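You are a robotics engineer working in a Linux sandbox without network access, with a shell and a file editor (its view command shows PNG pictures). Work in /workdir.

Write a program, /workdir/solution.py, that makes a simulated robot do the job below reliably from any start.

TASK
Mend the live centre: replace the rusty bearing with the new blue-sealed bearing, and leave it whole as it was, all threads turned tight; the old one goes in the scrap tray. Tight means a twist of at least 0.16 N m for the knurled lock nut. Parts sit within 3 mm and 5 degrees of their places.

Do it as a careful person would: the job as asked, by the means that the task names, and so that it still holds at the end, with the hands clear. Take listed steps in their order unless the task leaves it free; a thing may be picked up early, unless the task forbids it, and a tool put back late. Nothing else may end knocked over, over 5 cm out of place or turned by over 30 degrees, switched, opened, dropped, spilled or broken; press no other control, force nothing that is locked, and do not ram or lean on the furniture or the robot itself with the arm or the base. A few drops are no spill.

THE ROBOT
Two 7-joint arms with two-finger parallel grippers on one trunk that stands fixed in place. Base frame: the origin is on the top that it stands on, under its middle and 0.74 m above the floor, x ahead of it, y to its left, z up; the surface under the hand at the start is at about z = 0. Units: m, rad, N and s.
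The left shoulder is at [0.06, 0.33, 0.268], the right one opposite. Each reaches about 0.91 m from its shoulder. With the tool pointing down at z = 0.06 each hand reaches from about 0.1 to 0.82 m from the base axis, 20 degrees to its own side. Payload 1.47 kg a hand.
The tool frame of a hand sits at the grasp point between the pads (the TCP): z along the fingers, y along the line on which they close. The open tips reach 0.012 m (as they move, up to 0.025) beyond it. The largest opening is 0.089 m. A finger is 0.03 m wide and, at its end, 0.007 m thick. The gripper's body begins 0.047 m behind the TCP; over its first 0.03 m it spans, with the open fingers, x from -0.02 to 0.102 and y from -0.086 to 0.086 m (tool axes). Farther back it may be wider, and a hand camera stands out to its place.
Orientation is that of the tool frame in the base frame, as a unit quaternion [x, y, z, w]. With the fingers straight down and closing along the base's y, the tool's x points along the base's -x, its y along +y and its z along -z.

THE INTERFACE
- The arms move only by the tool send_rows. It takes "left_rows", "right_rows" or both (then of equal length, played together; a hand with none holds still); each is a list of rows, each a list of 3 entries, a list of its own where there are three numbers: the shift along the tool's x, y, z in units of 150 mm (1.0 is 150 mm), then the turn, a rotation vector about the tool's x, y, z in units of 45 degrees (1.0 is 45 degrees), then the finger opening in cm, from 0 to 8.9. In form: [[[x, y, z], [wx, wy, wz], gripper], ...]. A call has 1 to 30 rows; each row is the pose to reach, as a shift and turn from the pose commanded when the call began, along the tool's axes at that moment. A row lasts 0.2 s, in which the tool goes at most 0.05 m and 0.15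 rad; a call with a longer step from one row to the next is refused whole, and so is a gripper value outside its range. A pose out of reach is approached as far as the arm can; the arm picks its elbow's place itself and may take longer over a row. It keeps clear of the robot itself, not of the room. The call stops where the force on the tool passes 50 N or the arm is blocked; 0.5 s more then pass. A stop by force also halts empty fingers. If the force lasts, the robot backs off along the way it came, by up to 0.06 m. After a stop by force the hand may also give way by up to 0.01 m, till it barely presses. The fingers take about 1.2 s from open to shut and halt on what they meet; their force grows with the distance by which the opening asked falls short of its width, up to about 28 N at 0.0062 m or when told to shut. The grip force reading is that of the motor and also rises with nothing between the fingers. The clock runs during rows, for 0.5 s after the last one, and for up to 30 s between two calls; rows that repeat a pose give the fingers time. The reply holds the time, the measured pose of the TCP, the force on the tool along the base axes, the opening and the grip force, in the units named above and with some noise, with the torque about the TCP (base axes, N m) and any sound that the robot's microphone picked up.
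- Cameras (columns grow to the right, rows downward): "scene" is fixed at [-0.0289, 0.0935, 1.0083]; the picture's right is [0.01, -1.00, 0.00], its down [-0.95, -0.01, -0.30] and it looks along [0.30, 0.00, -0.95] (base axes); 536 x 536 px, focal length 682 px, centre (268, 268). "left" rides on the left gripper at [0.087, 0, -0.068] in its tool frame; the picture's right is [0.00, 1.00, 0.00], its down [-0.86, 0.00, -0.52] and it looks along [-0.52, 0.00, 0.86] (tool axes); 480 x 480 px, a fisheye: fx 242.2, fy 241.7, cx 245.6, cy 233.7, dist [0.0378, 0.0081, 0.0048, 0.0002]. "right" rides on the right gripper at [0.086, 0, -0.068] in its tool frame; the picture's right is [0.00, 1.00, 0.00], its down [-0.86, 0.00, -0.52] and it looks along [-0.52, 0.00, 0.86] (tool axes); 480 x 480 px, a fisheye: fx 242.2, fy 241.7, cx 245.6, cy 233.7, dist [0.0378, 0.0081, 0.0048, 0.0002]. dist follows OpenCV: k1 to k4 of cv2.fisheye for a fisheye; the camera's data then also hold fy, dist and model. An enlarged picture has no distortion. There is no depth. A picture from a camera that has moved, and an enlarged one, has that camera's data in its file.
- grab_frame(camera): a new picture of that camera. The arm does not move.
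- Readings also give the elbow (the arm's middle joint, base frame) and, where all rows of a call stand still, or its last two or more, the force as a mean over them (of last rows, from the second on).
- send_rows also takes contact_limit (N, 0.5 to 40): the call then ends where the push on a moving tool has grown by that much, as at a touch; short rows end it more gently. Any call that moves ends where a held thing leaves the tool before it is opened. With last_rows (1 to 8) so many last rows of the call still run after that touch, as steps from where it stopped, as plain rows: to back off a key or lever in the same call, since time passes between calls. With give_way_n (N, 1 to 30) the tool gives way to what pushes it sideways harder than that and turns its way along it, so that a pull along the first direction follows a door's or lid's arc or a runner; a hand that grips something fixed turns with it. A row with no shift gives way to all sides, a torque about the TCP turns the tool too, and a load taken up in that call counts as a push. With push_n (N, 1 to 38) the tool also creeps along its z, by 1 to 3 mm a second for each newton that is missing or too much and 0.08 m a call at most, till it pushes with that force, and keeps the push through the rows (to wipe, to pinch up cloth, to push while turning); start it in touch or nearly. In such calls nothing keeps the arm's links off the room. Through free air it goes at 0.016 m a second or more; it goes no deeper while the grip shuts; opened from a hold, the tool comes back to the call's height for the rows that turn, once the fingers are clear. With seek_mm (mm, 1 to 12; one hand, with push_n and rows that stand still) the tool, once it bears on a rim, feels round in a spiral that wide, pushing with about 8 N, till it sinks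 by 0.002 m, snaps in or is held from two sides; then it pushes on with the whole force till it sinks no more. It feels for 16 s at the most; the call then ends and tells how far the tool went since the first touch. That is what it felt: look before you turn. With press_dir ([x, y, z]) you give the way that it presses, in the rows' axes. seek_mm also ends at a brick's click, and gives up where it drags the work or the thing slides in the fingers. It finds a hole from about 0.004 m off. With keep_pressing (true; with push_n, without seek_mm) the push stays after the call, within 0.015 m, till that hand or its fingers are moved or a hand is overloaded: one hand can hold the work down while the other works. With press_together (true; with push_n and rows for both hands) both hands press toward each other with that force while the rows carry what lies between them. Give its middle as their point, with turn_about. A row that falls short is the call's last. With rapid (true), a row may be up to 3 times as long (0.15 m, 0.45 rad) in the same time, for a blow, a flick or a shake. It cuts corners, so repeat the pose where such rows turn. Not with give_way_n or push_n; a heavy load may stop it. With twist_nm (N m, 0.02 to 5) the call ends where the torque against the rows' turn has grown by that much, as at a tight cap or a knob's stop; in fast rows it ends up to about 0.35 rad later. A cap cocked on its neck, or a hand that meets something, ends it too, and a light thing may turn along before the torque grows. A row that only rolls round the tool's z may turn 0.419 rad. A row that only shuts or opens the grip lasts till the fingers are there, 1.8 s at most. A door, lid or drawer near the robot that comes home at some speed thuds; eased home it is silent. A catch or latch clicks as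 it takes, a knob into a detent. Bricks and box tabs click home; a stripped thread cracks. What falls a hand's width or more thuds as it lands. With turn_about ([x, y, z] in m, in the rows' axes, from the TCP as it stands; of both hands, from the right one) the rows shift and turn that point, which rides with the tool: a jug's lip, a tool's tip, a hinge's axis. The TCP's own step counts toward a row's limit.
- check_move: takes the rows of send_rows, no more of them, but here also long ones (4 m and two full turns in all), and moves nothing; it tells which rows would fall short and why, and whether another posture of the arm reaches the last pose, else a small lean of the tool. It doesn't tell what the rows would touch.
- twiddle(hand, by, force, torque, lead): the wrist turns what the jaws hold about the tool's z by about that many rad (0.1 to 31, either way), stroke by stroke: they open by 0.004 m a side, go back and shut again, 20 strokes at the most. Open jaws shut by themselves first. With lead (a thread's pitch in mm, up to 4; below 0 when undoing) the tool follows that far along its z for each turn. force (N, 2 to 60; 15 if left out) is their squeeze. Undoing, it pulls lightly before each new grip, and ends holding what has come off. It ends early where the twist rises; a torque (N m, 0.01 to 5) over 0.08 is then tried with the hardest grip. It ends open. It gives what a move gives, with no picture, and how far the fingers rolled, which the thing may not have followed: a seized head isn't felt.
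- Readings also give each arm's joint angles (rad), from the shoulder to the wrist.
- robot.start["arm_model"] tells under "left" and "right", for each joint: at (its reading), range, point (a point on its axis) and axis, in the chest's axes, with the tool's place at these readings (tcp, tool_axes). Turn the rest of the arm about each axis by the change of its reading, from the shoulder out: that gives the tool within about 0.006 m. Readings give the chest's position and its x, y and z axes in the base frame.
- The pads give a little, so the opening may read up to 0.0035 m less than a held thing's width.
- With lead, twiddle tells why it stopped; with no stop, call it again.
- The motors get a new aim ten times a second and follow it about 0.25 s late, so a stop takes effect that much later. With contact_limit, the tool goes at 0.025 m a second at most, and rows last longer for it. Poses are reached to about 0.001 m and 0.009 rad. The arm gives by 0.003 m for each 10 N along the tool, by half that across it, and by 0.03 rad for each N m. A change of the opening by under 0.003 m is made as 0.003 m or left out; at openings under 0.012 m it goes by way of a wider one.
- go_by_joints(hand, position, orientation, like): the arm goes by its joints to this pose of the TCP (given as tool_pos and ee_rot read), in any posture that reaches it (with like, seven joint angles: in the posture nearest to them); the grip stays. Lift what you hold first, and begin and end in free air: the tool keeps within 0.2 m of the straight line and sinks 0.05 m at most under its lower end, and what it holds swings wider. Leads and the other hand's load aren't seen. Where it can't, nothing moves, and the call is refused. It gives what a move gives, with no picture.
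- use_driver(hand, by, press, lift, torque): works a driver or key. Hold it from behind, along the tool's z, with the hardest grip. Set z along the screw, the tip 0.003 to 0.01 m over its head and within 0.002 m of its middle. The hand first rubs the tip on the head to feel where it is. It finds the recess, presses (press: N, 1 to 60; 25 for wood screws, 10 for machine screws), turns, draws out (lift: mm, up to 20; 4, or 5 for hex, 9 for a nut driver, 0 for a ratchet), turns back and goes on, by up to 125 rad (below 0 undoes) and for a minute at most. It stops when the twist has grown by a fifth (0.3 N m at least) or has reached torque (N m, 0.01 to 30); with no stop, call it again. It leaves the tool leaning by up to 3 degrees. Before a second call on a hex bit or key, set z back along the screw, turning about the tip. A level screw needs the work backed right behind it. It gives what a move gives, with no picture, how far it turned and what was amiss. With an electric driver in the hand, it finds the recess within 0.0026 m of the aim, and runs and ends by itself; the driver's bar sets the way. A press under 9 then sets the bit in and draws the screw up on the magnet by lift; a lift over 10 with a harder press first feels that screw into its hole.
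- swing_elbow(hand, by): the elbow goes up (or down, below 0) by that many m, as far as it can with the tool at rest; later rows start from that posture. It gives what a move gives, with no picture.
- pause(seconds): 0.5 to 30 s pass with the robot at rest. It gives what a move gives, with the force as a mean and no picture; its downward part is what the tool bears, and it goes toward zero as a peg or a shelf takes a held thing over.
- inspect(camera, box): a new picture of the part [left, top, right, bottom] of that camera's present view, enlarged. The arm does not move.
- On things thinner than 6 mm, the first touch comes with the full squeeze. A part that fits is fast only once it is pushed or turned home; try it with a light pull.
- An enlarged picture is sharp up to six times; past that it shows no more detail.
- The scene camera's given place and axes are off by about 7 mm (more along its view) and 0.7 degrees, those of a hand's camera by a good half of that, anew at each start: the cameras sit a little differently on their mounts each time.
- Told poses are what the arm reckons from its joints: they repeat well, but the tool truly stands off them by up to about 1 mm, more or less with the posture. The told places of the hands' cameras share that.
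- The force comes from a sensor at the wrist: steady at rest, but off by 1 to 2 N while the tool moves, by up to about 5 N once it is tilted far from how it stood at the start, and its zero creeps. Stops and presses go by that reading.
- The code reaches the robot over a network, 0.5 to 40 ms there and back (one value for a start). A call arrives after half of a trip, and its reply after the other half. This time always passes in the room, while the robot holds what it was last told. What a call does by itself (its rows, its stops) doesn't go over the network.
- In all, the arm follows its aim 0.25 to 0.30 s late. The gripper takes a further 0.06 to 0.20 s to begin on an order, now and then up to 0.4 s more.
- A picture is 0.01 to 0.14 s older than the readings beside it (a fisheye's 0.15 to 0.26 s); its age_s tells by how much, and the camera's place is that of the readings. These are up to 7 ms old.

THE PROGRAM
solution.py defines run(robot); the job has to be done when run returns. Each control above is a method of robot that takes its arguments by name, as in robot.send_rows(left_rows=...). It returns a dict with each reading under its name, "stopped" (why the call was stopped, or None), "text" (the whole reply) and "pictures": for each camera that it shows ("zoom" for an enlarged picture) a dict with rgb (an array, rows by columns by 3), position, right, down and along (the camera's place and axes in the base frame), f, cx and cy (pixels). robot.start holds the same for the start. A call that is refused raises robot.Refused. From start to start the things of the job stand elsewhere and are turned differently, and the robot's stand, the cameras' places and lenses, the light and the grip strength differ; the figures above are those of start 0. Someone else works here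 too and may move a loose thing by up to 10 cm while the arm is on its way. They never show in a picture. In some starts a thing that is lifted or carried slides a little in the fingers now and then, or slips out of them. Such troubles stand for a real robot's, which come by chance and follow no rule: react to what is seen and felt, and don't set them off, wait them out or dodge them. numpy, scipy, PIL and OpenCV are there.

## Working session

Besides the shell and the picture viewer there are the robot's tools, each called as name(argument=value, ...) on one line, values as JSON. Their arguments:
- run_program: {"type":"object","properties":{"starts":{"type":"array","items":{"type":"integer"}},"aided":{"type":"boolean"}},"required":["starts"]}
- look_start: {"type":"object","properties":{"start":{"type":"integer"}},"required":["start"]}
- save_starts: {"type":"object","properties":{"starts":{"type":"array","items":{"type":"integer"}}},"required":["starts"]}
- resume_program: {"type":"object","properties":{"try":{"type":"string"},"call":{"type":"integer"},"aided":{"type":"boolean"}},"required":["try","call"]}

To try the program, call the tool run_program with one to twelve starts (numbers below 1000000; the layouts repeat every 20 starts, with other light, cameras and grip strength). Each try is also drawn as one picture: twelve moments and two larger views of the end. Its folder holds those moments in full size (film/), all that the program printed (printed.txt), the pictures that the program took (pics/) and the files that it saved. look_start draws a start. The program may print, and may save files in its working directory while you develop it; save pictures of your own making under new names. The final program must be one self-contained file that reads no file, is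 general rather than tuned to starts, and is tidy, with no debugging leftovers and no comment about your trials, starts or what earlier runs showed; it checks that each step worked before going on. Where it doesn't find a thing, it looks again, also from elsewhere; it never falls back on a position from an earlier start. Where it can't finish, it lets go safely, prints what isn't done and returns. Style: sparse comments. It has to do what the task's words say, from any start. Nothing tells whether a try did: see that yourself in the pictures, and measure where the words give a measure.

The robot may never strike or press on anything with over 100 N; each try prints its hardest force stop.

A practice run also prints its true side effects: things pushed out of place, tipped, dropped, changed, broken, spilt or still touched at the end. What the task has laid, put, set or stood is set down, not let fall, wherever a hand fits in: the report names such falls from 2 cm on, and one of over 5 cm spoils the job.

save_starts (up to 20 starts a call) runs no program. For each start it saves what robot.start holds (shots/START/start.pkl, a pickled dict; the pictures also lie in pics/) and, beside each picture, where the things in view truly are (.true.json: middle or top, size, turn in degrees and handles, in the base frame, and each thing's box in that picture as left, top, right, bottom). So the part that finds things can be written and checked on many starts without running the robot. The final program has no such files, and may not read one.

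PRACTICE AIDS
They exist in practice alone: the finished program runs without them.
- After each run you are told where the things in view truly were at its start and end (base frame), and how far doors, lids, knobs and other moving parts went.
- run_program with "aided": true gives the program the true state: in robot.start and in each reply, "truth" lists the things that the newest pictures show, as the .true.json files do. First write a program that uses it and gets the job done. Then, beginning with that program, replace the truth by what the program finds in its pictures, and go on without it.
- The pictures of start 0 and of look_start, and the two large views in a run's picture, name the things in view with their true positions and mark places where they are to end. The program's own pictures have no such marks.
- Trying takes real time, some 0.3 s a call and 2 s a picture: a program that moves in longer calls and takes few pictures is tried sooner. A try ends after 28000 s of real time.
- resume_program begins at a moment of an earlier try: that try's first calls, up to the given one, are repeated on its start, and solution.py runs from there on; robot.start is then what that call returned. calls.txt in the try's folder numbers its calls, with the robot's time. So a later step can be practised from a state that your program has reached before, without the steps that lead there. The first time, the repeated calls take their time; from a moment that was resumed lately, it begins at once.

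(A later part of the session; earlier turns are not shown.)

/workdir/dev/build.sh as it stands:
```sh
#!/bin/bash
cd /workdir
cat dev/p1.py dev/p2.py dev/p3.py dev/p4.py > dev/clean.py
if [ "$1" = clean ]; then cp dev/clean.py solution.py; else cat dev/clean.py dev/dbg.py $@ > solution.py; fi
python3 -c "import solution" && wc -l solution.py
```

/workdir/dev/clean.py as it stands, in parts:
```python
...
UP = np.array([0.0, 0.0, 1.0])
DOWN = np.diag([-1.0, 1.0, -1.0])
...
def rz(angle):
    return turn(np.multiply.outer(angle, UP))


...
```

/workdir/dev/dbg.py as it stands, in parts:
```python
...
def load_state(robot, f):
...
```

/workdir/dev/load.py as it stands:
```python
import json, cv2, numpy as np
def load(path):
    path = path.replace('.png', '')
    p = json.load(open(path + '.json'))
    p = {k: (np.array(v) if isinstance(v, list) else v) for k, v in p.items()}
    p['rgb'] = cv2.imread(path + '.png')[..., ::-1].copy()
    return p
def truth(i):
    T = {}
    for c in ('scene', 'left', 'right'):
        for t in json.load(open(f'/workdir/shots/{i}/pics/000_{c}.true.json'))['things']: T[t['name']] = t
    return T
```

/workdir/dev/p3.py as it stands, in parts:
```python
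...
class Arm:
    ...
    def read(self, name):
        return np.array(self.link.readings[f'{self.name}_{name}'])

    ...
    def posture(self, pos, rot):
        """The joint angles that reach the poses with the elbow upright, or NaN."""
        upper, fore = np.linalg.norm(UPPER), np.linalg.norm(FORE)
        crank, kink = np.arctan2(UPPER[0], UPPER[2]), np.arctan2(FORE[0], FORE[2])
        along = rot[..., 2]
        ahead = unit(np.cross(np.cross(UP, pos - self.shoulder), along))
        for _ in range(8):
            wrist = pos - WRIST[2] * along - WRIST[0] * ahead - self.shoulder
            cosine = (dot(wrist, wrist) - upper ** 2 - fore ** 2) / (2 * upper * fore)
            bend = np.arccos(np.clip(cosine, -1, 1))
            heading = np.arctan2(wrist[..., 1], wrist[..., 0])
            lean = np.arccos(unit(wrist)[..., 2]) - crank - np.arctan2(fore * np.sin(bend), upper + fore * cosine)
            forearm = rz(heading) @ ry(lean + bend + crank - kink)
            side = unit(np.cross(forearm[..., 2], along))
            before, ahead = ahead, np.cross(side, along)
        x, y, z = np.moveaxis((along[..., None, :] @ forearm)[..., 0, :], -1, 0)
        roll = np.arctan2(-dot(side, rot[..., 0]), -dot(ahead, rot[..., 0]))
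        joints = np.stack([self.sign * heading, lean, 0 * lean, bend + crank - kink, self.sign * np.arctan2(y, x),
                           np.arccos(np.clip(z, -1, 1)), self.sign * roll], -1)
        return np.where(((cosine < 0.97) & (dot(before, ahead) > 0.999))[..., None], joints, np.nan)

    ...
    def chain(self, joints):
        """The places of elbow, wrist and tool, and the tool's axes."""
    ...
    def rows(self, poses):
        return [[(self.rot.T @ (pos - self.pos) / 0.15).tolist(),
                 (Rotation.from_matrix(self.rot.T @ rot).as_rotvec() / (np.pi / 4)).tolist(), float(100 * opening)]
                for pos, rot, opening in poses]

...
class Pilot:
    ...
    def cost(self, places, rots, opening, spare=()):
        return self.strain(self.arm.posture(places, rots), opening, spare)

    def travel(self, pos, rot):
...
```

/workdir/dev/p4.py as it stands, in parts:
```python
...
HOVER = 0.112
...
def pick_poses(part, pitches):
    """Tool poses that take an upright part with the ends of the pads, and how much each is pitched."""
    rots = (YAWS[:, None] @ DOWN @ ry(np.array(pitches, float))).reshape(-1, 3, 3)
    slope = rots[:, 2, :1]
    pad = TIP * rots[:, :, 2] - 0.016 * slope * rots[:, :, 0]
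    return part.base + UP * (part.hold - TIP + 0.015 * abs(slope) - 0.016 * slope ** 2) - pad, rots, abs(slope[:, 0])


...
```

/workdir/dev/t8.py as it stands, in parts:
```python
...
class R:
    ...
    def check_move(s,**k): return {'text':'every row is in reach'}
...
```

```bash
cd /workdir; for s in 0 5 8 14; do echo "=== $s"; grep "calibrated\|mount\|Trying\|SOUND\|CHECK\|PEEK" runs/008_start$s/printed.txt | cut -c1-165 | uniq | head -24; done; awk '/>> screw_on/{f=1} f{print} /pick_up cone/{if(f)exit}' runs/008_start14/printed.txt | cut -c1-150
```

```text
=== 0
   mount 0.816128921508789 [ 0.0007 -0.0009  0.0005 -0.0017 -0.004   0.0001] [0.2593 0.1609 0.    ]
   calibrated left 0.816128921508789 [ 0.0007 -0.0009  0.0005 -0.0017 -0.004   0.0001] est [0.2593 0.1609 0.032 ] true [0.26, 0.16, 0.076] tilt 0 z [0.032, 0.121] @2
   PEEK  cone head true-expected (tool axes, mm) [ 0.1 -0.2  3.4] tilt 0 z [0.108, 0.198] @50
   mount 0.6020514477805675 [ 0.0015 -0.0013  0.0005  0.0002 -0.0043 -0.008 ] [0.2601 0.1599 0.    ]
   PEEK  lock nut true-expected (tool axes, mm) [-0.9 -0.5 -0.2] tilt 0 z [0.112, 0.125] @176
   PEEK  red bearing true-expected (tool axes, mm) [ 0.6 -0.6  0.6] tilt 0 z [0.112, 0.123] @197
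   PEEK  spacer true-expected (tool axes, mm) [-0.3  0.1  0.2] tilt 0 z [0.112, 0.13] @219
   PEEK  rusty bearing true-expected (tool axes, mm) [0.4 0.4 0.1] tilt 0 z [0.116, 0.128] @242
   PEEK  blue bearing true-expected (tool axes, mm) [-1.2 -0.1 -0.2] tilt 0 z [0.112, 0.124] @272
Trying again: the blue bearing does not go down to its seat.
   PEEK  blue bearing true-expected (tool axes, mm) [-0.9  0.5 -0.4] tilt 11 z [0.106, 0.129] @281
Trying again: the blue bearing does not go down to its seat.
   PEEK  blue bearing true-expected (tool axes, mm) [-0.8  0.8  0. ] tilt 11 z [0.107, 0.129] @291
Trying again: the blue bearing does not go down to its seat.
   PEEK  blue bearing true-expected (tool axes, mm) [-1.4 -0.2 -0.2] tilt 12 z [0.107, 0.129] @300
Trying again: the blue bearing does not go down to its seat.
   PEEK  blue bearing true-expected (tool axes, mm) [-0.8 -0.4 -0.2] tilt 12 z [0.106, 0.129] @310
Trying again: the blue bearing does not go down to its seat.
=== 5
   mount 0.7933040965687145 [-0.0064 -0.0043  0.0116 -0.0073  0.0043  0.0002] [0.2098 0.0096 0.    ]
   calibrated right 0.7933040965687145 [-0.0064 -0.0043  0.0116 -0.0073  0.0043  0.0002] est [0.2098 0.0096 0.032 ] true [0.21, 0.01, 0.076] tilt 0 z [0.032, 0.121] 
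   PEEK  cone head true-expected (tool axes, mm) [ 0.   0.3 -0.1] tilt 0 z [0.113, 0.201] @57
   mount 0.7543893293900923 [-0.0063 -0.0042  0.0111 -0.0066  0.0057  0.0002] [0.2103 0.0099 0.    ]
   PEEK  lock nut true-expected (tool axes, mm) [-0.4  0.9 -0.6] tilt 0 z [0.113, 0.126] @191
   PEEK  red bearing true-expected (tool axes, mm) [ 1.9 -0.2  0.5] tilt 0 z [0.112, 0.123] @211
   PEEK  spacer true-expected (tool axes, mm) [ 1.  -0.4  0.6] tilt 0 z [0.111, 0.129] @234
   PEEK  rusty bearing true-expected (tool axes, mm) [ 0.6 -0.4 -0.9] tilt 17 z [0.114, 0.142] @257
Trying again: the hand cannot get there.
=== 8
   mount 0.7634597443081148 [-0.0037  0.0058  0.002  -0.0016 -0.003  -0.0019] [ 0.2108 -0.0901  0.    ]
   calibrated right 0.7634597443081148 [-0.0037  0.0058  0.002  -0.0016 -0.003  -0.0019] est [ 0.2108 -0.0901  0.032 ] true [0.21, -0.09, 0.076] tilt 0 z [0.032, 0.1
   PEEK  cone head true-expected (tool axes, mm) [-0.8  0.4 -0. ] tilt 0 z [0.112, 0.2] @62
   mount 0.7583080586852378 [-0.0037  0.0057  0.002  -0.0024 -0.0031 -0.0008] [ 0.2108 -0.0899  0.    ]
   PEEK  lock nut true-expected (tool axes, mm) [-0.3 -0.1  0.5] tilt 0 z [0.112, 0.125] @186
   PEEK  red bearing true-expected (tool axes, mm) [ 0.1 -0.4 -0. ] tilt 0 z [0.112, 0.123] @206
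   PEEK  spacer true-expected (tool axes, mm) [ 0.4  0.1 -0.4] tilt 0 z [0.113, 0.131] @227
   PEEK  rusty bearing true-expected (tool axes, mm) [-0.3  0.4 -0.1] tilt 17 z [0.116, 0.14] @251
   PEEK  blue bearing true-expected (tool axes, mm) [-0.4  0.7  0.4] tilt 0 z [0.112, 0.124] @275
   PEEK  spacer true-expected (tool axes, mm) [ 0.7 -0.7  0. ] tilt 0 z [0.112, 0.13] @298
Trying again: the spacer does not go down to its seat.
   PEEK  spacer true-expected (tool axes, mm) [ 0.7 -0.3  0.3] tilt 2 z [0.112, 0.13] @306
Trying again: the spacer does not go down to its seat.
   PEEK  spacer true-expected (tool axes, mm) [0.9 0.1 0.1] tilt 2 z [0.111, 0.13] @314
   PEEK  red bearing true-expected (tool axes, mm) [ 0.5  0.1 -0.4] tilt 0 z [0.112, 0.123] @336
Trying again: the red bearing does not go down to its seat.
   PEEK  red bearing true-expected (tool axes, mm) [-0.4  0.1 -0.2] tilt 1 z [0.112, 0.123] @345
Trying again: the red bearing does not go down to its seat.
   PEEK  red bearing true-expected (tool axes, mm) [-1.1 -0.4  0.5] tilt 3 z [0.111, 0.125] @353
Trying again: the red bearing does not go down to its seat.
   PEEK  red bearing true-expected (tool axes, mm) [-0.7 -0.5  0. ] tilt 5 z [0.11, 0.125] @362
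Trying again: the lock nut does not stay in its place.
=== 14
   mount 0.7886618140264632 [ 0.0028  0.0012 -0.0016  0.0008  0.0017 -0.0012] [ 0.1422 -0.0559  0.    ]
   calibrated right 0.7886618140264632 [ 0.0028  0.0012 -0.0016  0.0008  0.0017 -0.0012] est [ 0.1422 -0.0559  0.032 ] true [0.141, -0.057, 0.076] tilt 0 z [0.032, 0
   PEEK  cone head true-expected (tool axes, mm) [-0.5  1.2  0.4] tilt 0 z [0.112, 0.201] @59
   mount 0.7717853542822564 [ 0.0026  0.0012 -0.0013  0.0004  0.0018 -0.0003] [ 0.1421 -0.0558  0.    ]
   PEEK  lock nut true-expected (tool axes, mm) [ 0.7  0.1 -0.1] tilt 0 z [0.112, 0.126] @186
   PEEK  red bearing true-expected (tool axes, mm) [ 1.6 -0.7 -1.1] tilt 0 z [0.113, 0.124] @208
   PEEK  spacer true-expected (tool axes, mm) [ 0.2 -0.6  0.4] tilt 0 z [0.112, 0.13] @231
   PEEK  rusty bearing true-expected (tool axes, mm) [ 0.4 -0.1 -0.5] tilt 1 z [0.116, 0.128] @256
   PEEK  blue bearing true-expected (tool axes, mm) [ 1.  -0.5  0.3] tilt 0 z [0.112, 0.124] @284
   PEEK  spacer true-expected (tool axes, mm) [ 0.5 -1.   0.7] tilt 0 z [0.111, 0.129] @308
   PEEK  red bearing true-expected (tool axes, mm) [ 2.3 -1.6 -0.4] tilt 0 z [0.112, 0.123] @334
   PEEK  lock nut true-expected (tool axes, mm) [0.6 0.4 0.7] tilt 0 z [0.112, 0.125] @355
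      #279 454.2 send16 p=[0.1421, -0.0554, 0.1052] yaw=89 tilt=0.1 F=[0.3, -0.2, -0.7] Tz=-0.070 w=0.0292 {'twist_nm': 0.1} stopped in row 2 (right hand): the torqu
      #281 456.2 send16 p=[0.1421, -0.0554, 0.1052] yaw=88 tilt=0.1 F=[0.5, -0.2, -0.5] Tz=-0.070 w=0.0292 {'twist_nm': 0.1} stopped in row 3 (right hand): the torqu
      #283 458.4 send16 p=[0.1421, -0.0554, 0.1052] yaw=88 tilt=0.3 F=[0.5, -0.1, -0.5] Tz=-0.070 w=0.0292 {'twist_nm': 0.1} stopped in row 3 (right hand): the torqu
      #285 460.4 send16 p=[0.1421, -0.0554, 0.1052] yaw=87 tilt=0.3 F=[0.8, -0.2, -0.6] Tz=-0.060 w=0.0292 {'twist_nm': 0.1} stopped in row 3 (right hand): the torqu
   PEEK  cone head true-expected (tool axes, mm) [ 1.1 -0.2  0.4] tilt 0 z [0.112, 0.201] @488
>> screw_on  t=353 #230
      #231 354.6 go_b p=[0.1417, -0.0558, 0.1397] yaw=-135 tilt=0.1 F=[0.6, -0.3, -1.1] Tz=-0.020 w=0.0292  
   hover right [ 0.1421 -0.0558  0.1395] strain 0.00 q [ 1.288 -0.525 -0.007  2.796 -0.005  0.873 -2.646]
   PEEK  lock nut true-expected (tool axes, mm) [0.6 0.4 0.7] tilt 0 z [0.112, 0.125] @355
      #234 355.7 send1 p=[0.1417, -0.0558, 0.1395] yaw=-135 tilt=0.1 F=[0.6, 0.1, -1.0] Tz=-0.020 w=0.0292  
      #235 358.2 send10 p=[0.1423, -0.0558, 0.116] yaw=-135 tilt=0.1 F=[0.5, -0.2, 0.2] Tz=-0.010 w=0.0292 {'contact_limit': 4} stopped in row 10 (rig
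      #236 364.4 send26 p=[0.1421, -0.0558, 0.1153] yaw=82 tilt=0.1 F=[0.1, 0.2, -0.2] Tz=0.050 w=0.0292 {'twist_nm': 0.12} 
      #237 366.8 send8 p=[0.1421, -0.0562, 0.1154] yaw=-135 tilt=0.2 F=[0.5, 0.0, -0.4] Tz=0.000 w=0.0417  
      #238 368.1 send1 p=[0.1421, -0.0561, 0.1155] yaw=-135 tilt=0.2 F=[0.3, 0.3, -0.5] Tz=0.000 w=0.0296  
      #239 369.9 send6 p=[0.1421, -0.0557, 0.1149] yaw=82 tilt=0.0 F=[0.9, 0.2, -0.1] Tz=0.010 w=0.0296 {'twist_nm': 0.12} 
      #240 372.2 send8 p=[0.142, -0.056, 0.1143] yaw=-135 tilt=0.1 F=[0.2, 0.1, -0.3] Tz=0.000 w=0.0420  
      #241 373.6 send1 p=[0.1421, -0.0559, 0.1144] yaw=-135 tilt=0.1 F=[0.5, -0.2, -0.1] Tz=0.000 w=0.0299  
      #242 375.4 send6 p=[0.1422, -0.0557, 0.1138] yaw=82 tilt=0.1 F=[0.6, -0.2, -0.3] Tz=-0.010 w=0.0299 {'twist_nm': 0.12} 
      #243 377.9 send8 p=[0.1422, -0.0562, 0.114] yaw=-135 tilt=0.2 F=[0.3, 0.1, -0.2] Tz=0.000 w=0.0411  
      #244 379.3 send1 p=[0.1421, -0.056, 0.1141] yaw=-135 tilt=0.3 F=[-0.1, 0.6, 0.2] Tz=0.000 w=0.0296  
      #245 381.1 send6 p=[0.142, -0.0557, 0.1135] yaw=82 tilt=0.1 F=[0.6, 0.1, -0.2] Tz=0.040 w=0.0296 {'twist_nm': 0.12} 
      #246 383.4 send8 p=[0.1422, -0.0559, 0.1127] yaw=-135 tilt=0.2 F=[0.6, 0.0, -0.2] Tz=-0.010 w=0.0417  
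      #247 384.8 send1 p=[0.1422, -0.0558, 0.1128] yaw=-135 tilt=0.2 F=[0.5, -0.2, 0.0] Tz=-0.010 w=0.0287  
      #248 386.9 send6 p=[0.1422, -0.0557, 0.1122] yaw=81 tilt=0.3 F=[0.4, 0.0, -0.1] Tz=0.030 w=0.0287 {'twist_nm': 0.12} 
      #249 389.5 send8 p=[0.1421, -0.0558, 0.1123] yaw=-135 tilt=0.1 F=[1.0, -0.1, -0.2] Tz=0.000 w=0.0411  
      #250 390.9 send1 p=[0.1422, -0.0557, 0.1125] yaw=-135 tilt=0.1 F=[1.3, -0.1, 0.2] Tz=0.010 w=0.0296  
      #251 393.0 send6 p=[0.1422, -0.0556, 0.1118] yaw=82 tilt=0.1 F=[0.4, -0.2, -0.1] Tz=0.010 w=0.0296 {'twist_nm': 0.12} 
      #252 395.6 send8 p=[0.1421, -0.0557, 0.1117] yaw=-135 tilt=0.3 F=[0.6, 0.0, 0.4] Tz=-0.010 w=0.0417  
      #253 397.0 send1 p=[0.1421, -0.0558, 0.1117] yaw=-135 tilt=0.3 F=[0.2, 0.4, 0.2] Tz=0.000 w=0.0299  
      #254 398.7 send6 p=[0.142, -0.0557, 0.111] yaw=82 tilt=0.2 F=[1.0, 0.3, 0.0] Tz=0.010 w=0.0299 {'twist_nm': 0.12} 
      #255 401.3 send8 p=[0.1419, -0.0559, 0.111] yaw=-135 tilt=0.2 F=[0.4, -0.1, -0.4] Tz=0.010 w=0.0411  
      #256 402.7 send1 p=[0.142, -0.056, 0.111] yaw=-135 tilt=0.1 F=[1.4, -0.4, -0.3] Tz=0.010 w=0.0299  
      #257 404.4 send6 p=[0.1421, -0.0557, 0.1106] yaw=82 tilt=0.2 F=[0.1, -0.2, -0.2] Tz=0.020 w=0.0299 {'twist_nm': 0.12} 
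      #258 407.0 send8 p=[0.1418, -0.0559, 0.1106] yaw=-135 tilt=0.2 F=[0.7, -0.1, -0.3] Tz=0.000 w=0.0420  
      #259 408.1 send1 p=[0.1419, -0.056, 0.1106] yaw=-135 tilt=0.2 F=[1.2, -0.7, -0.1] Tz=-0.010 w=0.0292  
      #260 410.3 send6 p=[0.1421, -0.0553, 0.11] yaw=81 tilt=0.2 F=[0.5, -0.3, -0.6] Tz=0.030 w=0.0292 {'twist_nm': 0.12} 
      #261 412.9 send8 p=[0.142, -0.0556, 0.1097] yaw=-135 tilt=0.3 F=[0.5, 0.0, -0.7] Tz=0.000 w=0.0417  
      #262 414.2 send1 p=[0.1421, -0.0556, 0.1098] yaw=-135 tilt=0.3 F=[1.2, -0.4, -0.2] Tz=0.010 w=0.0292  
      #263 416.0 send6 p=[0.142, -0.0559, 0.109] yaw=82 tilt=0.2 F=[0.6, -0.5, -0.4] Tz=0.010 w=0.0292 {'twist_nm': 0.12} 
      #264 418.6 send8 p=[0.1418, -0.0561, 0.1089] yaw=-135 tilt=0.2 F=[0.5, -0.3, -0.2] Tz=0.000 w=0.0417  
      #265 419.9 send1 p=[0.1418, -0.0561, 0.1089] yaw=-135 tilt=0.3 F=[0.1, 0.0, -0.2] Tz=0.010 w=0.0299  
      #266 422.1 send6 p=[0.1421, -0.0553, 0.1085] yaw=82 tilt=0.2 F=[1.1, -0.1, -0.3] Tz=-0.010 w=0.0299 {'twist_nm': 0.12} 
      #267 424.7 send8 p=[0.1421, -0.0558, 0.1083] yaw=-135 tilt=0.1 F=[0.6, -0.4, -0.4] Tz=-0.010 w=0.0420  
      #268 426.0 send1 p=[0.1421, -0.0558, 0.1083] yaw=-135 tilt=0.1 F=[0.4, 0.0, -0.3] Tz=-0.010 w=0.0299  
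      #269 427.8 send6 p=[0.1422, -0.0556, 0.1074] yaw=82 tilt=0.2 F=[0.6, -0.2, -0.5] Tz=0.010 w=0.0299 {'twist_nm': 0.12} 
      #270 430.4 send8 p=[0.142, -0.0559, 0.1073] yaw=-135 tilt=0.3 F=[0.5, -0.2, -0.6] Tz=0.010 w=0.0411  
      #271 431.7 send1 p=[0.1421, -0.056, 0.1073] yaw=-135 tilt=0.2 F=[1.2, -0.7, -0.3] Tz=0.010 w=0.0296  
      #272 433.9 send6 p=[0.1422, -0.0556, 0.1067] yaw=82 tilt=0.2 F=[1.2, -0.7, -0.6] Tz=0.040 w=0.0296 {'twist_nm': 0.12} 
      #273 436.2 send8 p=[0.142, -0.0556, 0.1066] yaw=-135 tilt=0.1 F=[0.7, -0.2, 0.0] Tz=0.000 w=0.0417  
      #274 437.4 send1 p=[0.1422, -0.0557, 0.1066] yaw=-135 tilt=0.1 F=[1.7, -1.1, -0.4] Tz=0.000 w=0.0287  
      #275 443.6 send26 p=[0.1423, -0.0557, 0.106] yaw=82 tilt=0.3 F=[0.6, -0.1, -0.5] Tz=0.010 w=0.0287 {'twist_nm': 0.12} 
      #276 446.1 send8 p=[0.142, -0.0562, 0.1058] yaw=-135 tilt=0.1 F=[0.6, -0.2, -0.6] Tz=0.010 w=0.0411  
      #277 447.5 send1 p=[0.142, -0.0561, 0.1058] yaw=-135 tilt=0.1 F=[0.2, 0.0, -0.5] Tz=0.010 w=0.0296  
      #278 453.2 send26 p=[0.1421, -0.0554, 0.1052] yaw=89 tilt=0.1 F=[-0.1, 0.1, -0.2] Tz=-0.080 w=0.0296 {'twist_nm': 0.12} stopped in row 26 (right
      #279 454.2 send16 p=[0.1421, -0.0554, 0.1052] yaw=89 tilt=0.1 F=[0.3, -0.2, -0.7] Tz=-0.070 w=0.0292 {'twist_nm': 0.1} stopped in row 2 (right h
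      #280 455.3 send3 p=[0.1421, -0.0554, 0.1052] yaw=89 tilt=0.1 F=[0.5, -0.1, -0.6] Tz=-0.070 w=0.0292  
      #281 456.2 send16 p=[0.1421, -0.0554, 0.1052] yaw=88 tilt=0.1 F=[0.5, -0.2, -0.5] Tz=-0.070 w=0.0292 {'twist_nm': 0.1} stopped in row 3 (right h
      #282 457.4 send3 p=[0.1421, -0.0554, 0.1052] yaw=88 tilt=0.1 F=[0.5, 0.0, -0.3] Tz=-0.070 w=0.0292  
      #283 458.4 send16 p=[0.1421, -0.0554, 0.1052] yaw=88 tilt=0.3 F=[0.5, -0.1, -0.5] Tz=-0.070 w=0.0292 {'twist_nm': 0.1} stopped in row 3 (right h
      #284 459.5 send3 p=[0.1421, -0.0554, 0.1052] yaw=88 tilt=0.3 F=[0.5, -0.1, -0.6] Tz=-0.060 w=0.0292  
      #285 460.4 send16 p=[0.1421, -0.0554, 0.1052] yaw=87 tilt=0.3 F=[0.8, -0.2, -0.6] Tz=-0.060 w=0.0292 {'twist_nm': 0.1} stopped in row 3 (right h
      #286 461.6 send3 p=[0.1421, -0.0554, 0.1052] yaw=87 tilt=0.3 F=[0.6, -0.1, -0.8] Tz=-0.050 w=0.0292  
      #287 463.0 send2 p=[0.1421, -0.0554, 0.1052] yaw=87 tilt=0.3 F=[1.0, -0.2, -0.7] Tz=0.000 w=0.0435  
      #288 464.1 send3 p=[0.1417, -0.0559, 0.1401] yaw=87 tilt=0.3 F=[0.6, 0.0, -0.8] Tz=-0.020 w=0.0435  
>> pick_up cone head t=464 #288
```

```bash
cd /workdir; awk '/>> unscrew/{f=1} f{print} /park lock/{if(f)exit}' runs/008_start14/printed.txt | cut -c1-150 | sed -n '5,20p;48,70p';  awk '/>> scrap/{f=1} f{print} /pick_up blue/{if(f)exit}' runs/008_start5/printed.txt | cut -c1-200 | head -40
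```

```text
      #50 71.5 send1 p=[0.1421, -0.0567, 0.129] yaw=90 tilt=0.1 F=[0.2, -0.1, -0.1] Tz=0.010 w=0.0435  
      #51 73.8 send9 p=[0.1426, -0.0557, 0.1047] yaw=90 tilt=0.1 F=[0.1, -0.2, -0.1] Tz=0.000 w=0.0435 {'contact_limit': 5} 
      #52 75.4 send2 p=[0.1423, -0.0557, 0.1046] yaw=90 tilt=0.1 F=[-1.4, 0.2, 0.1] Tz=0.000 w=0.0287  
      #53 80.8 send24 p=[0.1424, -0.056, 0.1052] yaw=-127 tilt=0.3 F=[1.5, 4.0, -8.4] Tz=-0.030 w=0.0287  
      #54 83.8 send8 p=[0.142, -0.0556, 0.1056] yaw=90 tilt=0.1 F=[-0.3, 0.2, 0.2] Tz=0.000 w=0.0411  
      #55 85.1 send1 p=[0.1421, -0.0557, 0.1056] yaw=90 tilt=0.1 F=[0.3, 0.1, 0.4] Tz=-0.010 w=0.0296  
      #56 87.5 send9 p=[0.142, -0.056, 0.1062] yaw=-126 tilt=0.1 F=[1.1, 4.2, -7.7] Tz=-0.030 w=0.0296  
      #57 90.5 send8 p=[0.1424, -0.0563, 0.1058] yaw=90 tilt=0.2 F=[0.6, -0.1, 0.2] Tz=0.000 w=0.0417  
      #58 91.6 send1 p=[0.1421, -0.0563, 0.1058] yaw=90 tilt=0.2 F=[-0.9, -0.1, 0.3] Tz=0.010 w=0.0299  
      #59 94.0 send9 p=[0.1423, -0.0555, 0.1064] yaw=-126 tilt=0.4 F=[3.8, 4.9, -7.7] Tz=-0.030 w=0.0299  
      #60 97.2 send8 p=[0.1423, -0.0558, 0.1063] yaw=90 tilt=0.2 F=[0.5, 0.2, 0.2] Tz=0.000 w=0.0408  
      #61 98.3 send1 p=[0.1421, -0.0557, 0.1064] yaw=90 tilt=0.2 F=[-1.1, 0.1, 0.6] Tz=-0.010 w=0.0299  
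      #62 100.7 send9 p=[0.1422, -0.056, 0.1069] yaw=-126 tilt=0.0 F=[0.8, 4.0, -5.7] Tz=-0.030 w=0.0299  
      #63 103.7 send8 p=[0.142, -0.0558, 0.107] yaw=90 tilt=0.2 F=[0.1, 0.0, 0.1] Tz=0.000 w=0.0420  
      #64 105.1 send1 p=[0.1422, -0.0558, 0.1071] yaw=90 tilt=0.3 F=[1.3, -0.1, 0.4] Tz=0.010 w=0.0296  
      #65 107.4 send9 p=[0.142, -0.0559, 0.1077] yaw=-126 tilt=0.3 F=[1.8, 3.8, -7.7] Tz=-0.050 w=0.0296  
      #93 170.8 send8 p=[0.1417, -0.056, 0.1137] yaw=90 tilt=0.3 F=[0.0, -0.4, 0.0] Tz=-0.010 w=0.0417  
      #94 172.2 send1 p=[0.1421, -0.0558, 0.1142] yaw=90 tilt=0.3 F=[0.0, -0.2, 0.2] Tz=0.010 w=0.0292  
      #95 174.6 send9 p=[0.1422, -0.0557, 0.1149] yaw=-126 tilt=0.3 F=[1.0, 3.9, -7.9] Tz=-0.030 w=0.0292  
      #96 177.3 send8 p=[0.142, -0.0554, 0.1154] yaw=90 tilt=0.2 F=[0.2, -0.3, 0.1] Tz=0.010 w=0.0411  
      #97 178.5 send1 p=[0.142, -0.0556, 0.1152] yaw=90 tilt=0.1 F=[0.1, -0.7, 0.2] Tz=-0.020 w=0.0296  
      #98 180.9 send9 p=[0.1419, -0.0561, 0.1186] yaw=-127 tilt=0.1 F=[0.0, 0.2, -0.7] Tz=-0.010 w=0.0296  
      #99 182.6 send6 p=[0.1419, -0.0559, 0.1308] yaw=-127 tilt=0.1 F=[0.3, -0.2, -0.7] Tz=-0.010 w=0.0296 {'contact_limit': 6} 
   mount 0.7717853542822564 [ 0.0026  0.0012 -0.0013  0.0004  0.0018 -0.0003] [ 0.1421 -0.0558  0.    ]
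      #100 183.9 send1 p=[0.1419, -0.0562, 0.1403] yaw=-127 tilt=0.1 F=[0.1, 0.0, -0.5] Tz=-0.010 w=0.0296  
>> park lock nut t=184 #100
>> scrap rusty bearing t=252 #144
      #145 253.8 go_b p=[0.2105, 0.0094, 0.3298] yaw=90 tilt=0.0 F=[0.3, 0.0, -0.6] Tz=0.000 w=0.0420  
      #146 255.6 go_b p=[0.219, -0.2863, 0.3299] yaw=69 tilt=17.1 F=[0.5, 0.2, -0.6] Tz=0.000 w=0.0420  
      #147 257.0 go_b p=[0.219, -0.286, 0.1477] yaw=69 tilt=17.2 F=[0.5, -0.1, -0.4] Tz=-0.010 w=0.0420  
   hover right [ 0.219  -0.2855  0.1485] strain 0.45 q [ 0.288 -0.784 -0.016  2.885 -0.01   1.339 -0.895]
   PEEK  rusty bearing true-expected (tool axes, mm) [ 0.6 -0.4 -0.9] tilt 17 z [0.114, 0.142] @257
   spot scrap tray True est [ 0.2125 -0.2864  0.    ] true [0.21, -0.29, 0.014] tilt 0 z [0.0, 0.028] @257 err [2.5 3.6 0. ]
   pinpoint scrap tray 0.9792783260345459 est [ 0.2105 -0.2898  0.    ] true [0.21, -0.29, 0.014] tilt 0 z [0.0, 0.028] @257 err [0.5 0.2 0. ]
      #152 258.9 send3 p=[0.2177, -0.2881, 0.0624] yaw=69 tilt=17.1 F=[0.2, -0.3, -0.9] Tz=0.000 w=0.0420  
      #153 261.9 send11 p=[0.2186, -0.2874, 0.0355] yaw=69 tilt=17.1 F=[0.0, 0.6, 0.8] Tz=0.030 w=0.0420 {'contact_limit': 4} stopped in row 11 (right hand): the force on the tool change
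      #154 263.3 send2 p=[0.2185, -0.2874, 0.0355] yaw=69 tilt=17.1 F=[0.2, 0.7, 0.2] Tz=0.030 w=0.0560  
      #155 265.2 send7 p=[0.2179, -0.2877, 0.1398] yaw=69 tilt=17.0 F=[0.4, 0.3, -0.1] Tz=0.010 w=0.0560  
>> pick_up blue bearing t=265 #155
```

```bash
cd /workdir; python3 - <<'EOF'
import sys; sys.path.insert(0,'dev')
from load import *
for i in range(20):
    T=truth(i); b=np.array(T['blue-sealed bearing']['centre'][:2]); c=np.array(T['cone head']['centre'][:2])
    print(i,c,b,'from plate %.3f left %.3f right %.3f trunk %.3f'%(np.linalg.norm(b-c),np.linalg.norm(b-[.06,.33]),np.linalg.norm(b-[.06,-.33]),np.linalg.norm(b)))
EOF
grep -A14 ">> fit_on spacer" runs/008_start8/printed.txt | grep "contact\|hover" | cut -c1-130;  grep -A10 ">> fit_on red" runs/008_start8/printed.txt | grep "contact\|hover" | cut -c1-130; awk '/>> pick_up blue/{f=1} f{print}' runs/008_start5/printed.txt | head -12 | cut -c1-150; ls runs/008_start8/pics | tail -12
```

```text
0 [0.26 0.16] [0.338 0.219] from plate 0.098 left 0.299 right 0.615 trunk 0.403
1 [0.26 0.16] [0.122 0.196] from plate 0.143 left 0.148 right 0.530 trunk 0.231
2 [0.21 0.51] [0.15  0.621] from plate 0.126 left 0.305 right 0.955 trunk 0.639
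3 [0.26 0.16] [0.392 0.158] from plate 0.132 left 0.374 right 0.590 trunk 0.423
4 [0.26 0.16] [0.187 0.207] from plate 0.087 left 0.177 right 0.552 trunk 0.279
5 [0.21 0.01] [0.102 0.205] from plate 0.223 left 0.132 right 0.537 trunk 0.229
6 [0.21 0.01] [0.3   0.215] from plate 0.224 left 0.266 right 0.596 trunk 0.369
7 [0.21 0.51] [0.038 0.796] from plate 0.334 left 0.467 right 1.126 trunk 0.797
8 [ 0.21 -0.09] [0.163 0.048] from plate 0.146 left 0.300 right 0.392 trunk 0.170
9 [0.21 0.51] [0.028 0.704] from plate 0.266 left 0.375 right 1.034 trunk 0.705
10 [0.21 0.51] [0.169 0.684] from plate 0.179 left 0.370 right 1.020 trunk 0.705
11 [0.26 0.16] [0.302 0.372] from plate 0.216 left 0.246 right 0.743 trunk 0.479
12 [ 0.21 -0.09] [0.186 0.07 ] from plate 0.162 left 0.289 right 0.419 trunk 0.199
13 [0.26 0.16] [0.335 0.047] from plate 0.136 left 0.395 right 0.467 trunk 0.338
14 [ 0.141 -0.057] [0.044 0.141] from plate 0.220 left 0.190 right 0.471 trunk 0.148
15 [0.21 0.51] [0.075 0.729] from plate 0.257 left 0.399 right 1.059 trunk 0.733
16 [0.26 0.16] [0.347 0.297] from plate 0.162 left 0.289 right 0.690 trunk 0.457
17 [0.21 0.51] [0.049 0.665] from plate 0.223 left 0.335 right 0.995 trunk 0.667
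18 [0.26 0.16] [0.23  0.402] from plate 0.244 left 0.185 right 0.751 trunk 0.463
19 [0.21 0.51] [0.201 0.749] from plate 0.239 left 0.442 right 1.088 trunk 0.776
   hover right [ 0.2108 -0.0899  0.141 ] strain 0.00 q [ 0.988 -0.539  0.019  2.801  0.016  0.88  -0.185]
      #191 303.9 send23 p=[0.2105, -0.0899, 0.0917] yaw=68 tilt=0.1 F=[-0.1, 0.2, -0.3] Tz=0.010 w=0.0301 {'contact_limit': 6} sto
   hover right [ 0.2108 -0.0899  0.141 ] strain 0.00 q [ 0.981 -0.543  0.03   2.803  0.023  0.881 -0.188]
      #197 311.5 send23 p=[0.2106, -0.0901, 0.0912] yaw=68 tilt=0.1 F=[-0.7, -0.1, -0.2] Tz=0.000 w=0.0301 {'contact_limit': 6} st
   hover right [ 0.2108 -0.0899  0.141 ] strain 0.00 q [ 0.972 -0.543  0.038  2.803  0.028  0.881 -0.194]
      #203 320.0 send23 p=[0.2103, -0.0901, 0.0773] yaw=68 tilt=0.2 F=[-0.6, -0.2, 0.7] Tz=0.000 w=0.0301 {'contact_limit': 6} sto
   hover right [0.178  0.1582 0.1395] strain 0.00 q [ 1.299  0.208  0.035  2.051 -0.009  0.887 -0.234]
   hover right [ 0.2108 -0.0899  0.1395] strain 0.00 q [ 0.995 -0.543  0.012  2.806  0.014  0.874 -0.182]
      #219 341.2 send17 p=[0.2104, -0.0901, 0.1021] yaw=68 tilt=0.2 F=[-0.2, 0.2, -0.4] Tz=0.010 w=0.0347 {'contact_limit': 6} sto
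   hover right [ 0.2108 -0.0899  0.1395] strain 0.00 q [ 0.983 -0.538  0.028  2.803  0.021  0.874 -0.187]
      #227 349.5 send17 p=[0.2108, -0.0898, 0.1021] yaw=68 tilt=0.1 F=[-0.4, 0.2, -0.4] Tz=0.000 w=0.0347 {'contact_limit': 6} sto
   hover right [ 0.2108 -0.0899  0.1395] strain 0.00 q [ 0.97  -0.538  0.04   2.801  0.03   0.876 -0.192]
      #235 357.9 send17 p=[0.2107, -0.0894, 0.1019] yaw=68 tilt=0.1 F=[-0.5, 0.1, -0.2] Tz=0.000 w=0.0347 {'contact_limit': 6} sto
   hover right [ 0.2108 -0.0899  0.1395] strain 0.00 q [ 0.986 -0.539  0.026  2.805  0.019  0.876 -0.183]
      #243 366.9 send17 p=[0.2106, -0.0898, 0.0945] yaw=68 tilt=0.1 F=[-0.5, 0.1, -0.3] Tz=0.000 w=0.0347 {'contact_limit': 6} sto
>> pick_up blue bearing t=265 #155
      #156 266.2 send1 p=[0.2181, -0.2876, 0.1399] yaw=69 tilt=17.0 F=[0.4, 0.5, -0.2] Tz=0.010 w=0.0660  
      REFUSED go_by_joints it found no way there; nothing moved
      #158 267.2 go_b p=[0.2182, -0.2879, 0.1694] yaw=69 tilt=17.0 F=[0.1, 0.2, -0.4] Tz=0.000 w=0.0660  
      REFUSED go_by_joints it found no way there; nothing moved
      #160 268.1 go_b p=[0.218, -0.2881, 0.1999] yaw=69 tilt=17.0 F=[0.3, 0.2, -0.2] Tz=0.000 w=0.0660  
      REFUSED go_by_joints it found no way there; nothing moved
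      #162 269.1 go_b p=[0.2185, -0.288, 0.2492] yaw=69 tilt=16.9 F=[0.4, 0.1, 0.3] Tz=-0.010 w=0.0660  
      REFUSED go_by_joints it found no way there; nothing moved
      #164 270.2 go_b p=[0.2185, -0.2879, 0.3299] yaw=69 tilt=16.9 F=[0.3, 0.1, -0.1] Tz=0.000 w=0.0660  
      REFUSED go_by_joints it found no way there; nothing moved
      REFUSED go_by_joints it found no way there; nothing moved
444_right.json
444_right.png
446_right.json
446_right.png
447_zoom.json
447_zoom.png
450_right.json
450_right.png
452_right.json
452_right.png
453_zoom.json
453_zoom.png
```

View /workdir/runs/008_start5/film.png

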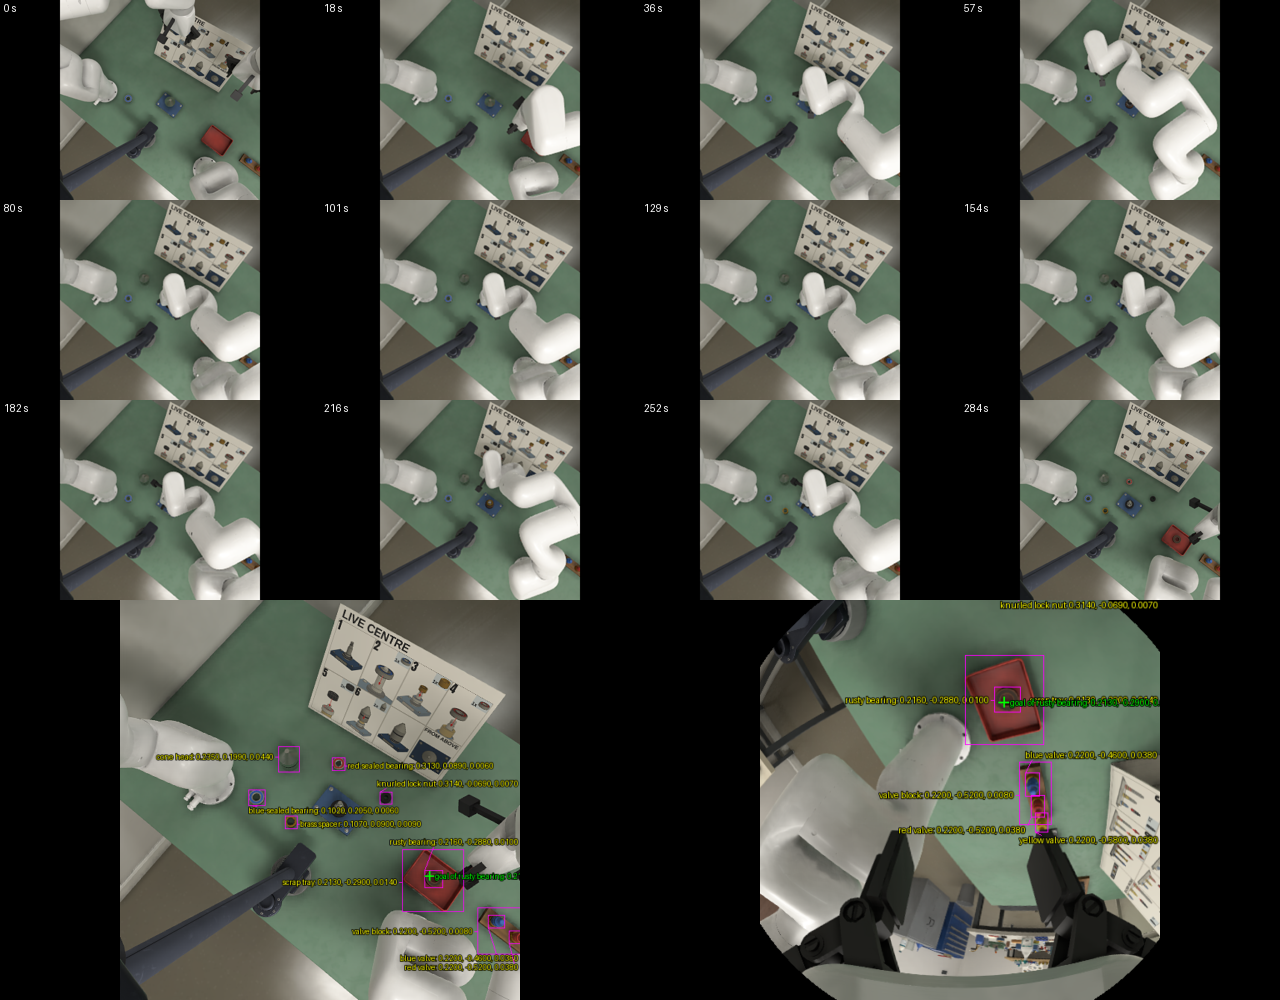

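```bash
cd /workdir; ls runs/008_start5/*.pkl | tr '\n' ' '; cat > dev/x1.py <<'EOF'
def run(robot):
    j = load_state(robot, '/workdir/runs/008_start5/state_155.pkl')
    arm = j.arm
    print('idle', j.pilot.other.read('joint angles'))
    j.pilot.travel(np.array([0.25, 0.05, 0.25]), rz(0.0) @ DOWN)
    places, rots, pitch = pick_poses(j.blue, [0, -0.2, 0.2, -0.4, 0.4, -0.55, 0.55, -0.7, 0.7])
    c0 = j.pilot.cost(places, rots, 0.066, [j.blue]); c1 = j.pilot.cost(places + HOVER * UP, rots, 0.066, [j.blue])
    for k in np.argsort(c0 + c1)[:40]:
        out = []
        for lift in (HOVER, 0):
            r = j.link.robot.check_move(right_rows=arm.rows([(places[k] + lift * UP, rots[k], 0.066)]))
            out.append(r['text'][:170].replace('\n', ' '))
        e, w, _, _ = arm.chain(arm.posture(places[k], rots[k]))
        print(k, 'yaw %.0f' % (k // 9 * 22.5), 'z', np.round(rots[k][:, 2], 2), 'cost %.1f %.1f' % (c1[k], c0[k]), 'wrist d %.3f' % np.linalg.norm((w - j.pilot.other.shoulder)[:2]), '\n    ', out[0], '\n    ', out[1])
EOF
dev/build.sh dev/x1.py
```

```text
runs/008_start5/state_102.pkl runs/008_start5/state_109.pkl runs/008_start5/state_116.pkl runs/008_start5/state_123.pkl runs/008_start5/state_130.pkl runs/008_start5/state_137.pkl runs/008_start5/state_144.pkl runs/008_start5/state_155.pkl runs/008_start5/state_171.pkl runs/008_start5/state_184.pkl runs/008_start5/state_197.pkl runs/008_start5/state_210.pkl runs/008_start5/state_32.pkl runs/008_start5/state_39.pkl runs/008_start5/state_48.pkl 1094 solution.py
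```

resume_program(try="008_start5", call=155, aided=true)

```text
start 5: the program ran to its end; ended at 271 s after 81 calls; force stops 0; side effects: none; picture: runs/009_start5/film.png
truly, at the start (base frame, m): blue-sealed bearing middle [0.102, 0.205, 0.006], turned 125.0 degrees; cone head middle [0.21, 0.01, 0.076], turned -90.0 degrees; centre scrap top [0.21, -0.29, 0.004], turned -90.0 degrees; leaflet middle [0.508, 0.06, 0.133], turned -85.0 degrees; scrap tray middle [0.21, -0.29, 0.014], turned -90.0 degrees
truly, at the end (base frame, m): blue-sealed bearing middle [0.102, 0.205, 0.006], turned 125.0 degrees; brass spacer middle [0.107, 0.09, 0.009], turned -158.0 degrees; red-sealed bearing middle [0.313, 0.089, 0.006], turned -135.0 degrees; cone head middle [0.235, 0.199, 0.044], turned -90.0 degrees; knurled lock nut middle [0.314, -0.069, 0.007], turned 4.0 degrees; rusty bearing middle [0.216, -0.288, 0.01], turned -114.0 degrees; centre scrap top [0.213, -0.29, 0.004], turned -90.0 degrees; leaflet middle [0.508, 0.06, 0.133], turned -85.0 degrees; scrap tray middle [0.213, -0.29, 0.014], turned -90.0 degrees
e arm reaches the last pose) 
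     right hand would fall short: row 1 (row 1: joint 7 at its end (1 is at the shoulder); short by 0.084 m and 0.785 rad; another posture of the arm reaches the last pose)
13 yaw 22 z [-0.36 -0.15 -0.92] cost 5.3 0.1 wrist d 0.188 
     right hand would fall short: row 1 (row 1: the arm would meet the other arm; short by 0.05 m and 0.122 rad; no clear posture reaches the last pose from here; it does with 
     right hand would fall short: row 1 (row 1: the arm would meet the robot's body; short by 0.022 m and 0.035 rad; no clear posture reaches the last pose from here; it does 
27 yaw 68 z [ 0.  0. -1.] cost 3.8 1.9 wrist d 0.205 
     right hand would fall short: row 1 (row 1: the arm would meet the other arm; short by 0.08 m and 0.401 rad; no clear posture reaches the last pose from here; it does with 
     right hand would fall short: row 1 (row 1: the arm would meet the other arm; short by 0.061 m and 0.227 rad; no clear posture reaches the last pose from here; it does wit
139 yaw 338 z [-0.36  0.15 -0.92] cost 5.8 0.0 wrist d 0.237 
     right hand would fall short: row 1 (row 1: the arm would meet the other arm; short by 0.069 m and 0.157 rad; no clear posture reaches the last pose from here; it does wit 
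     every row is in reach
54 yaw 135 z [ 0.  0. -1.] cost 4.2 1.9 wrist d 0.205 
     right hand would fall short: row 1 (row 1: the arm would meet the other arm; short by 0.068 m and 0.663 rad; no clear posture reaches the last pose from here) 
     right hand would fall short: row 1 (row 1: the arm would meet the other arm; short by 0.06 m and 0.471 rad; no clear posture reaches the last pose from here; it does with
10 yaw 22 z [ 0.18  0.08 -0.98] cost 6.1 0.0 wrist d 0.220 
     right hand would fall short: row 1 (row 1: the arm would meet the other arm; short by 0.078 m and 0.14 rad; no clear posture reaches the last pose from here; it does with 
     right hand would fall short: row 1 (row 1: the arm would meet the other arm; short by 0.067 m and 0.105 rad; no clear posture reaches the last pose from here; it does wit
83 yaw 202 z [ 0.18  0.08 -0.98] cost 6.1 0.0 wrist d 0.220 
     right hand would fall short: row 1 (row 1: the arm would meet the other arm; short by 0.061 m and 0.698 rad; no clear posture reaches the last pose from here) 
     right hand would fall short: row 1 (row 1: the arm would meet the other arm; short by 0.049 m and 0.454 rad; no clear posture reaches the last pose from here; it does wit
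```

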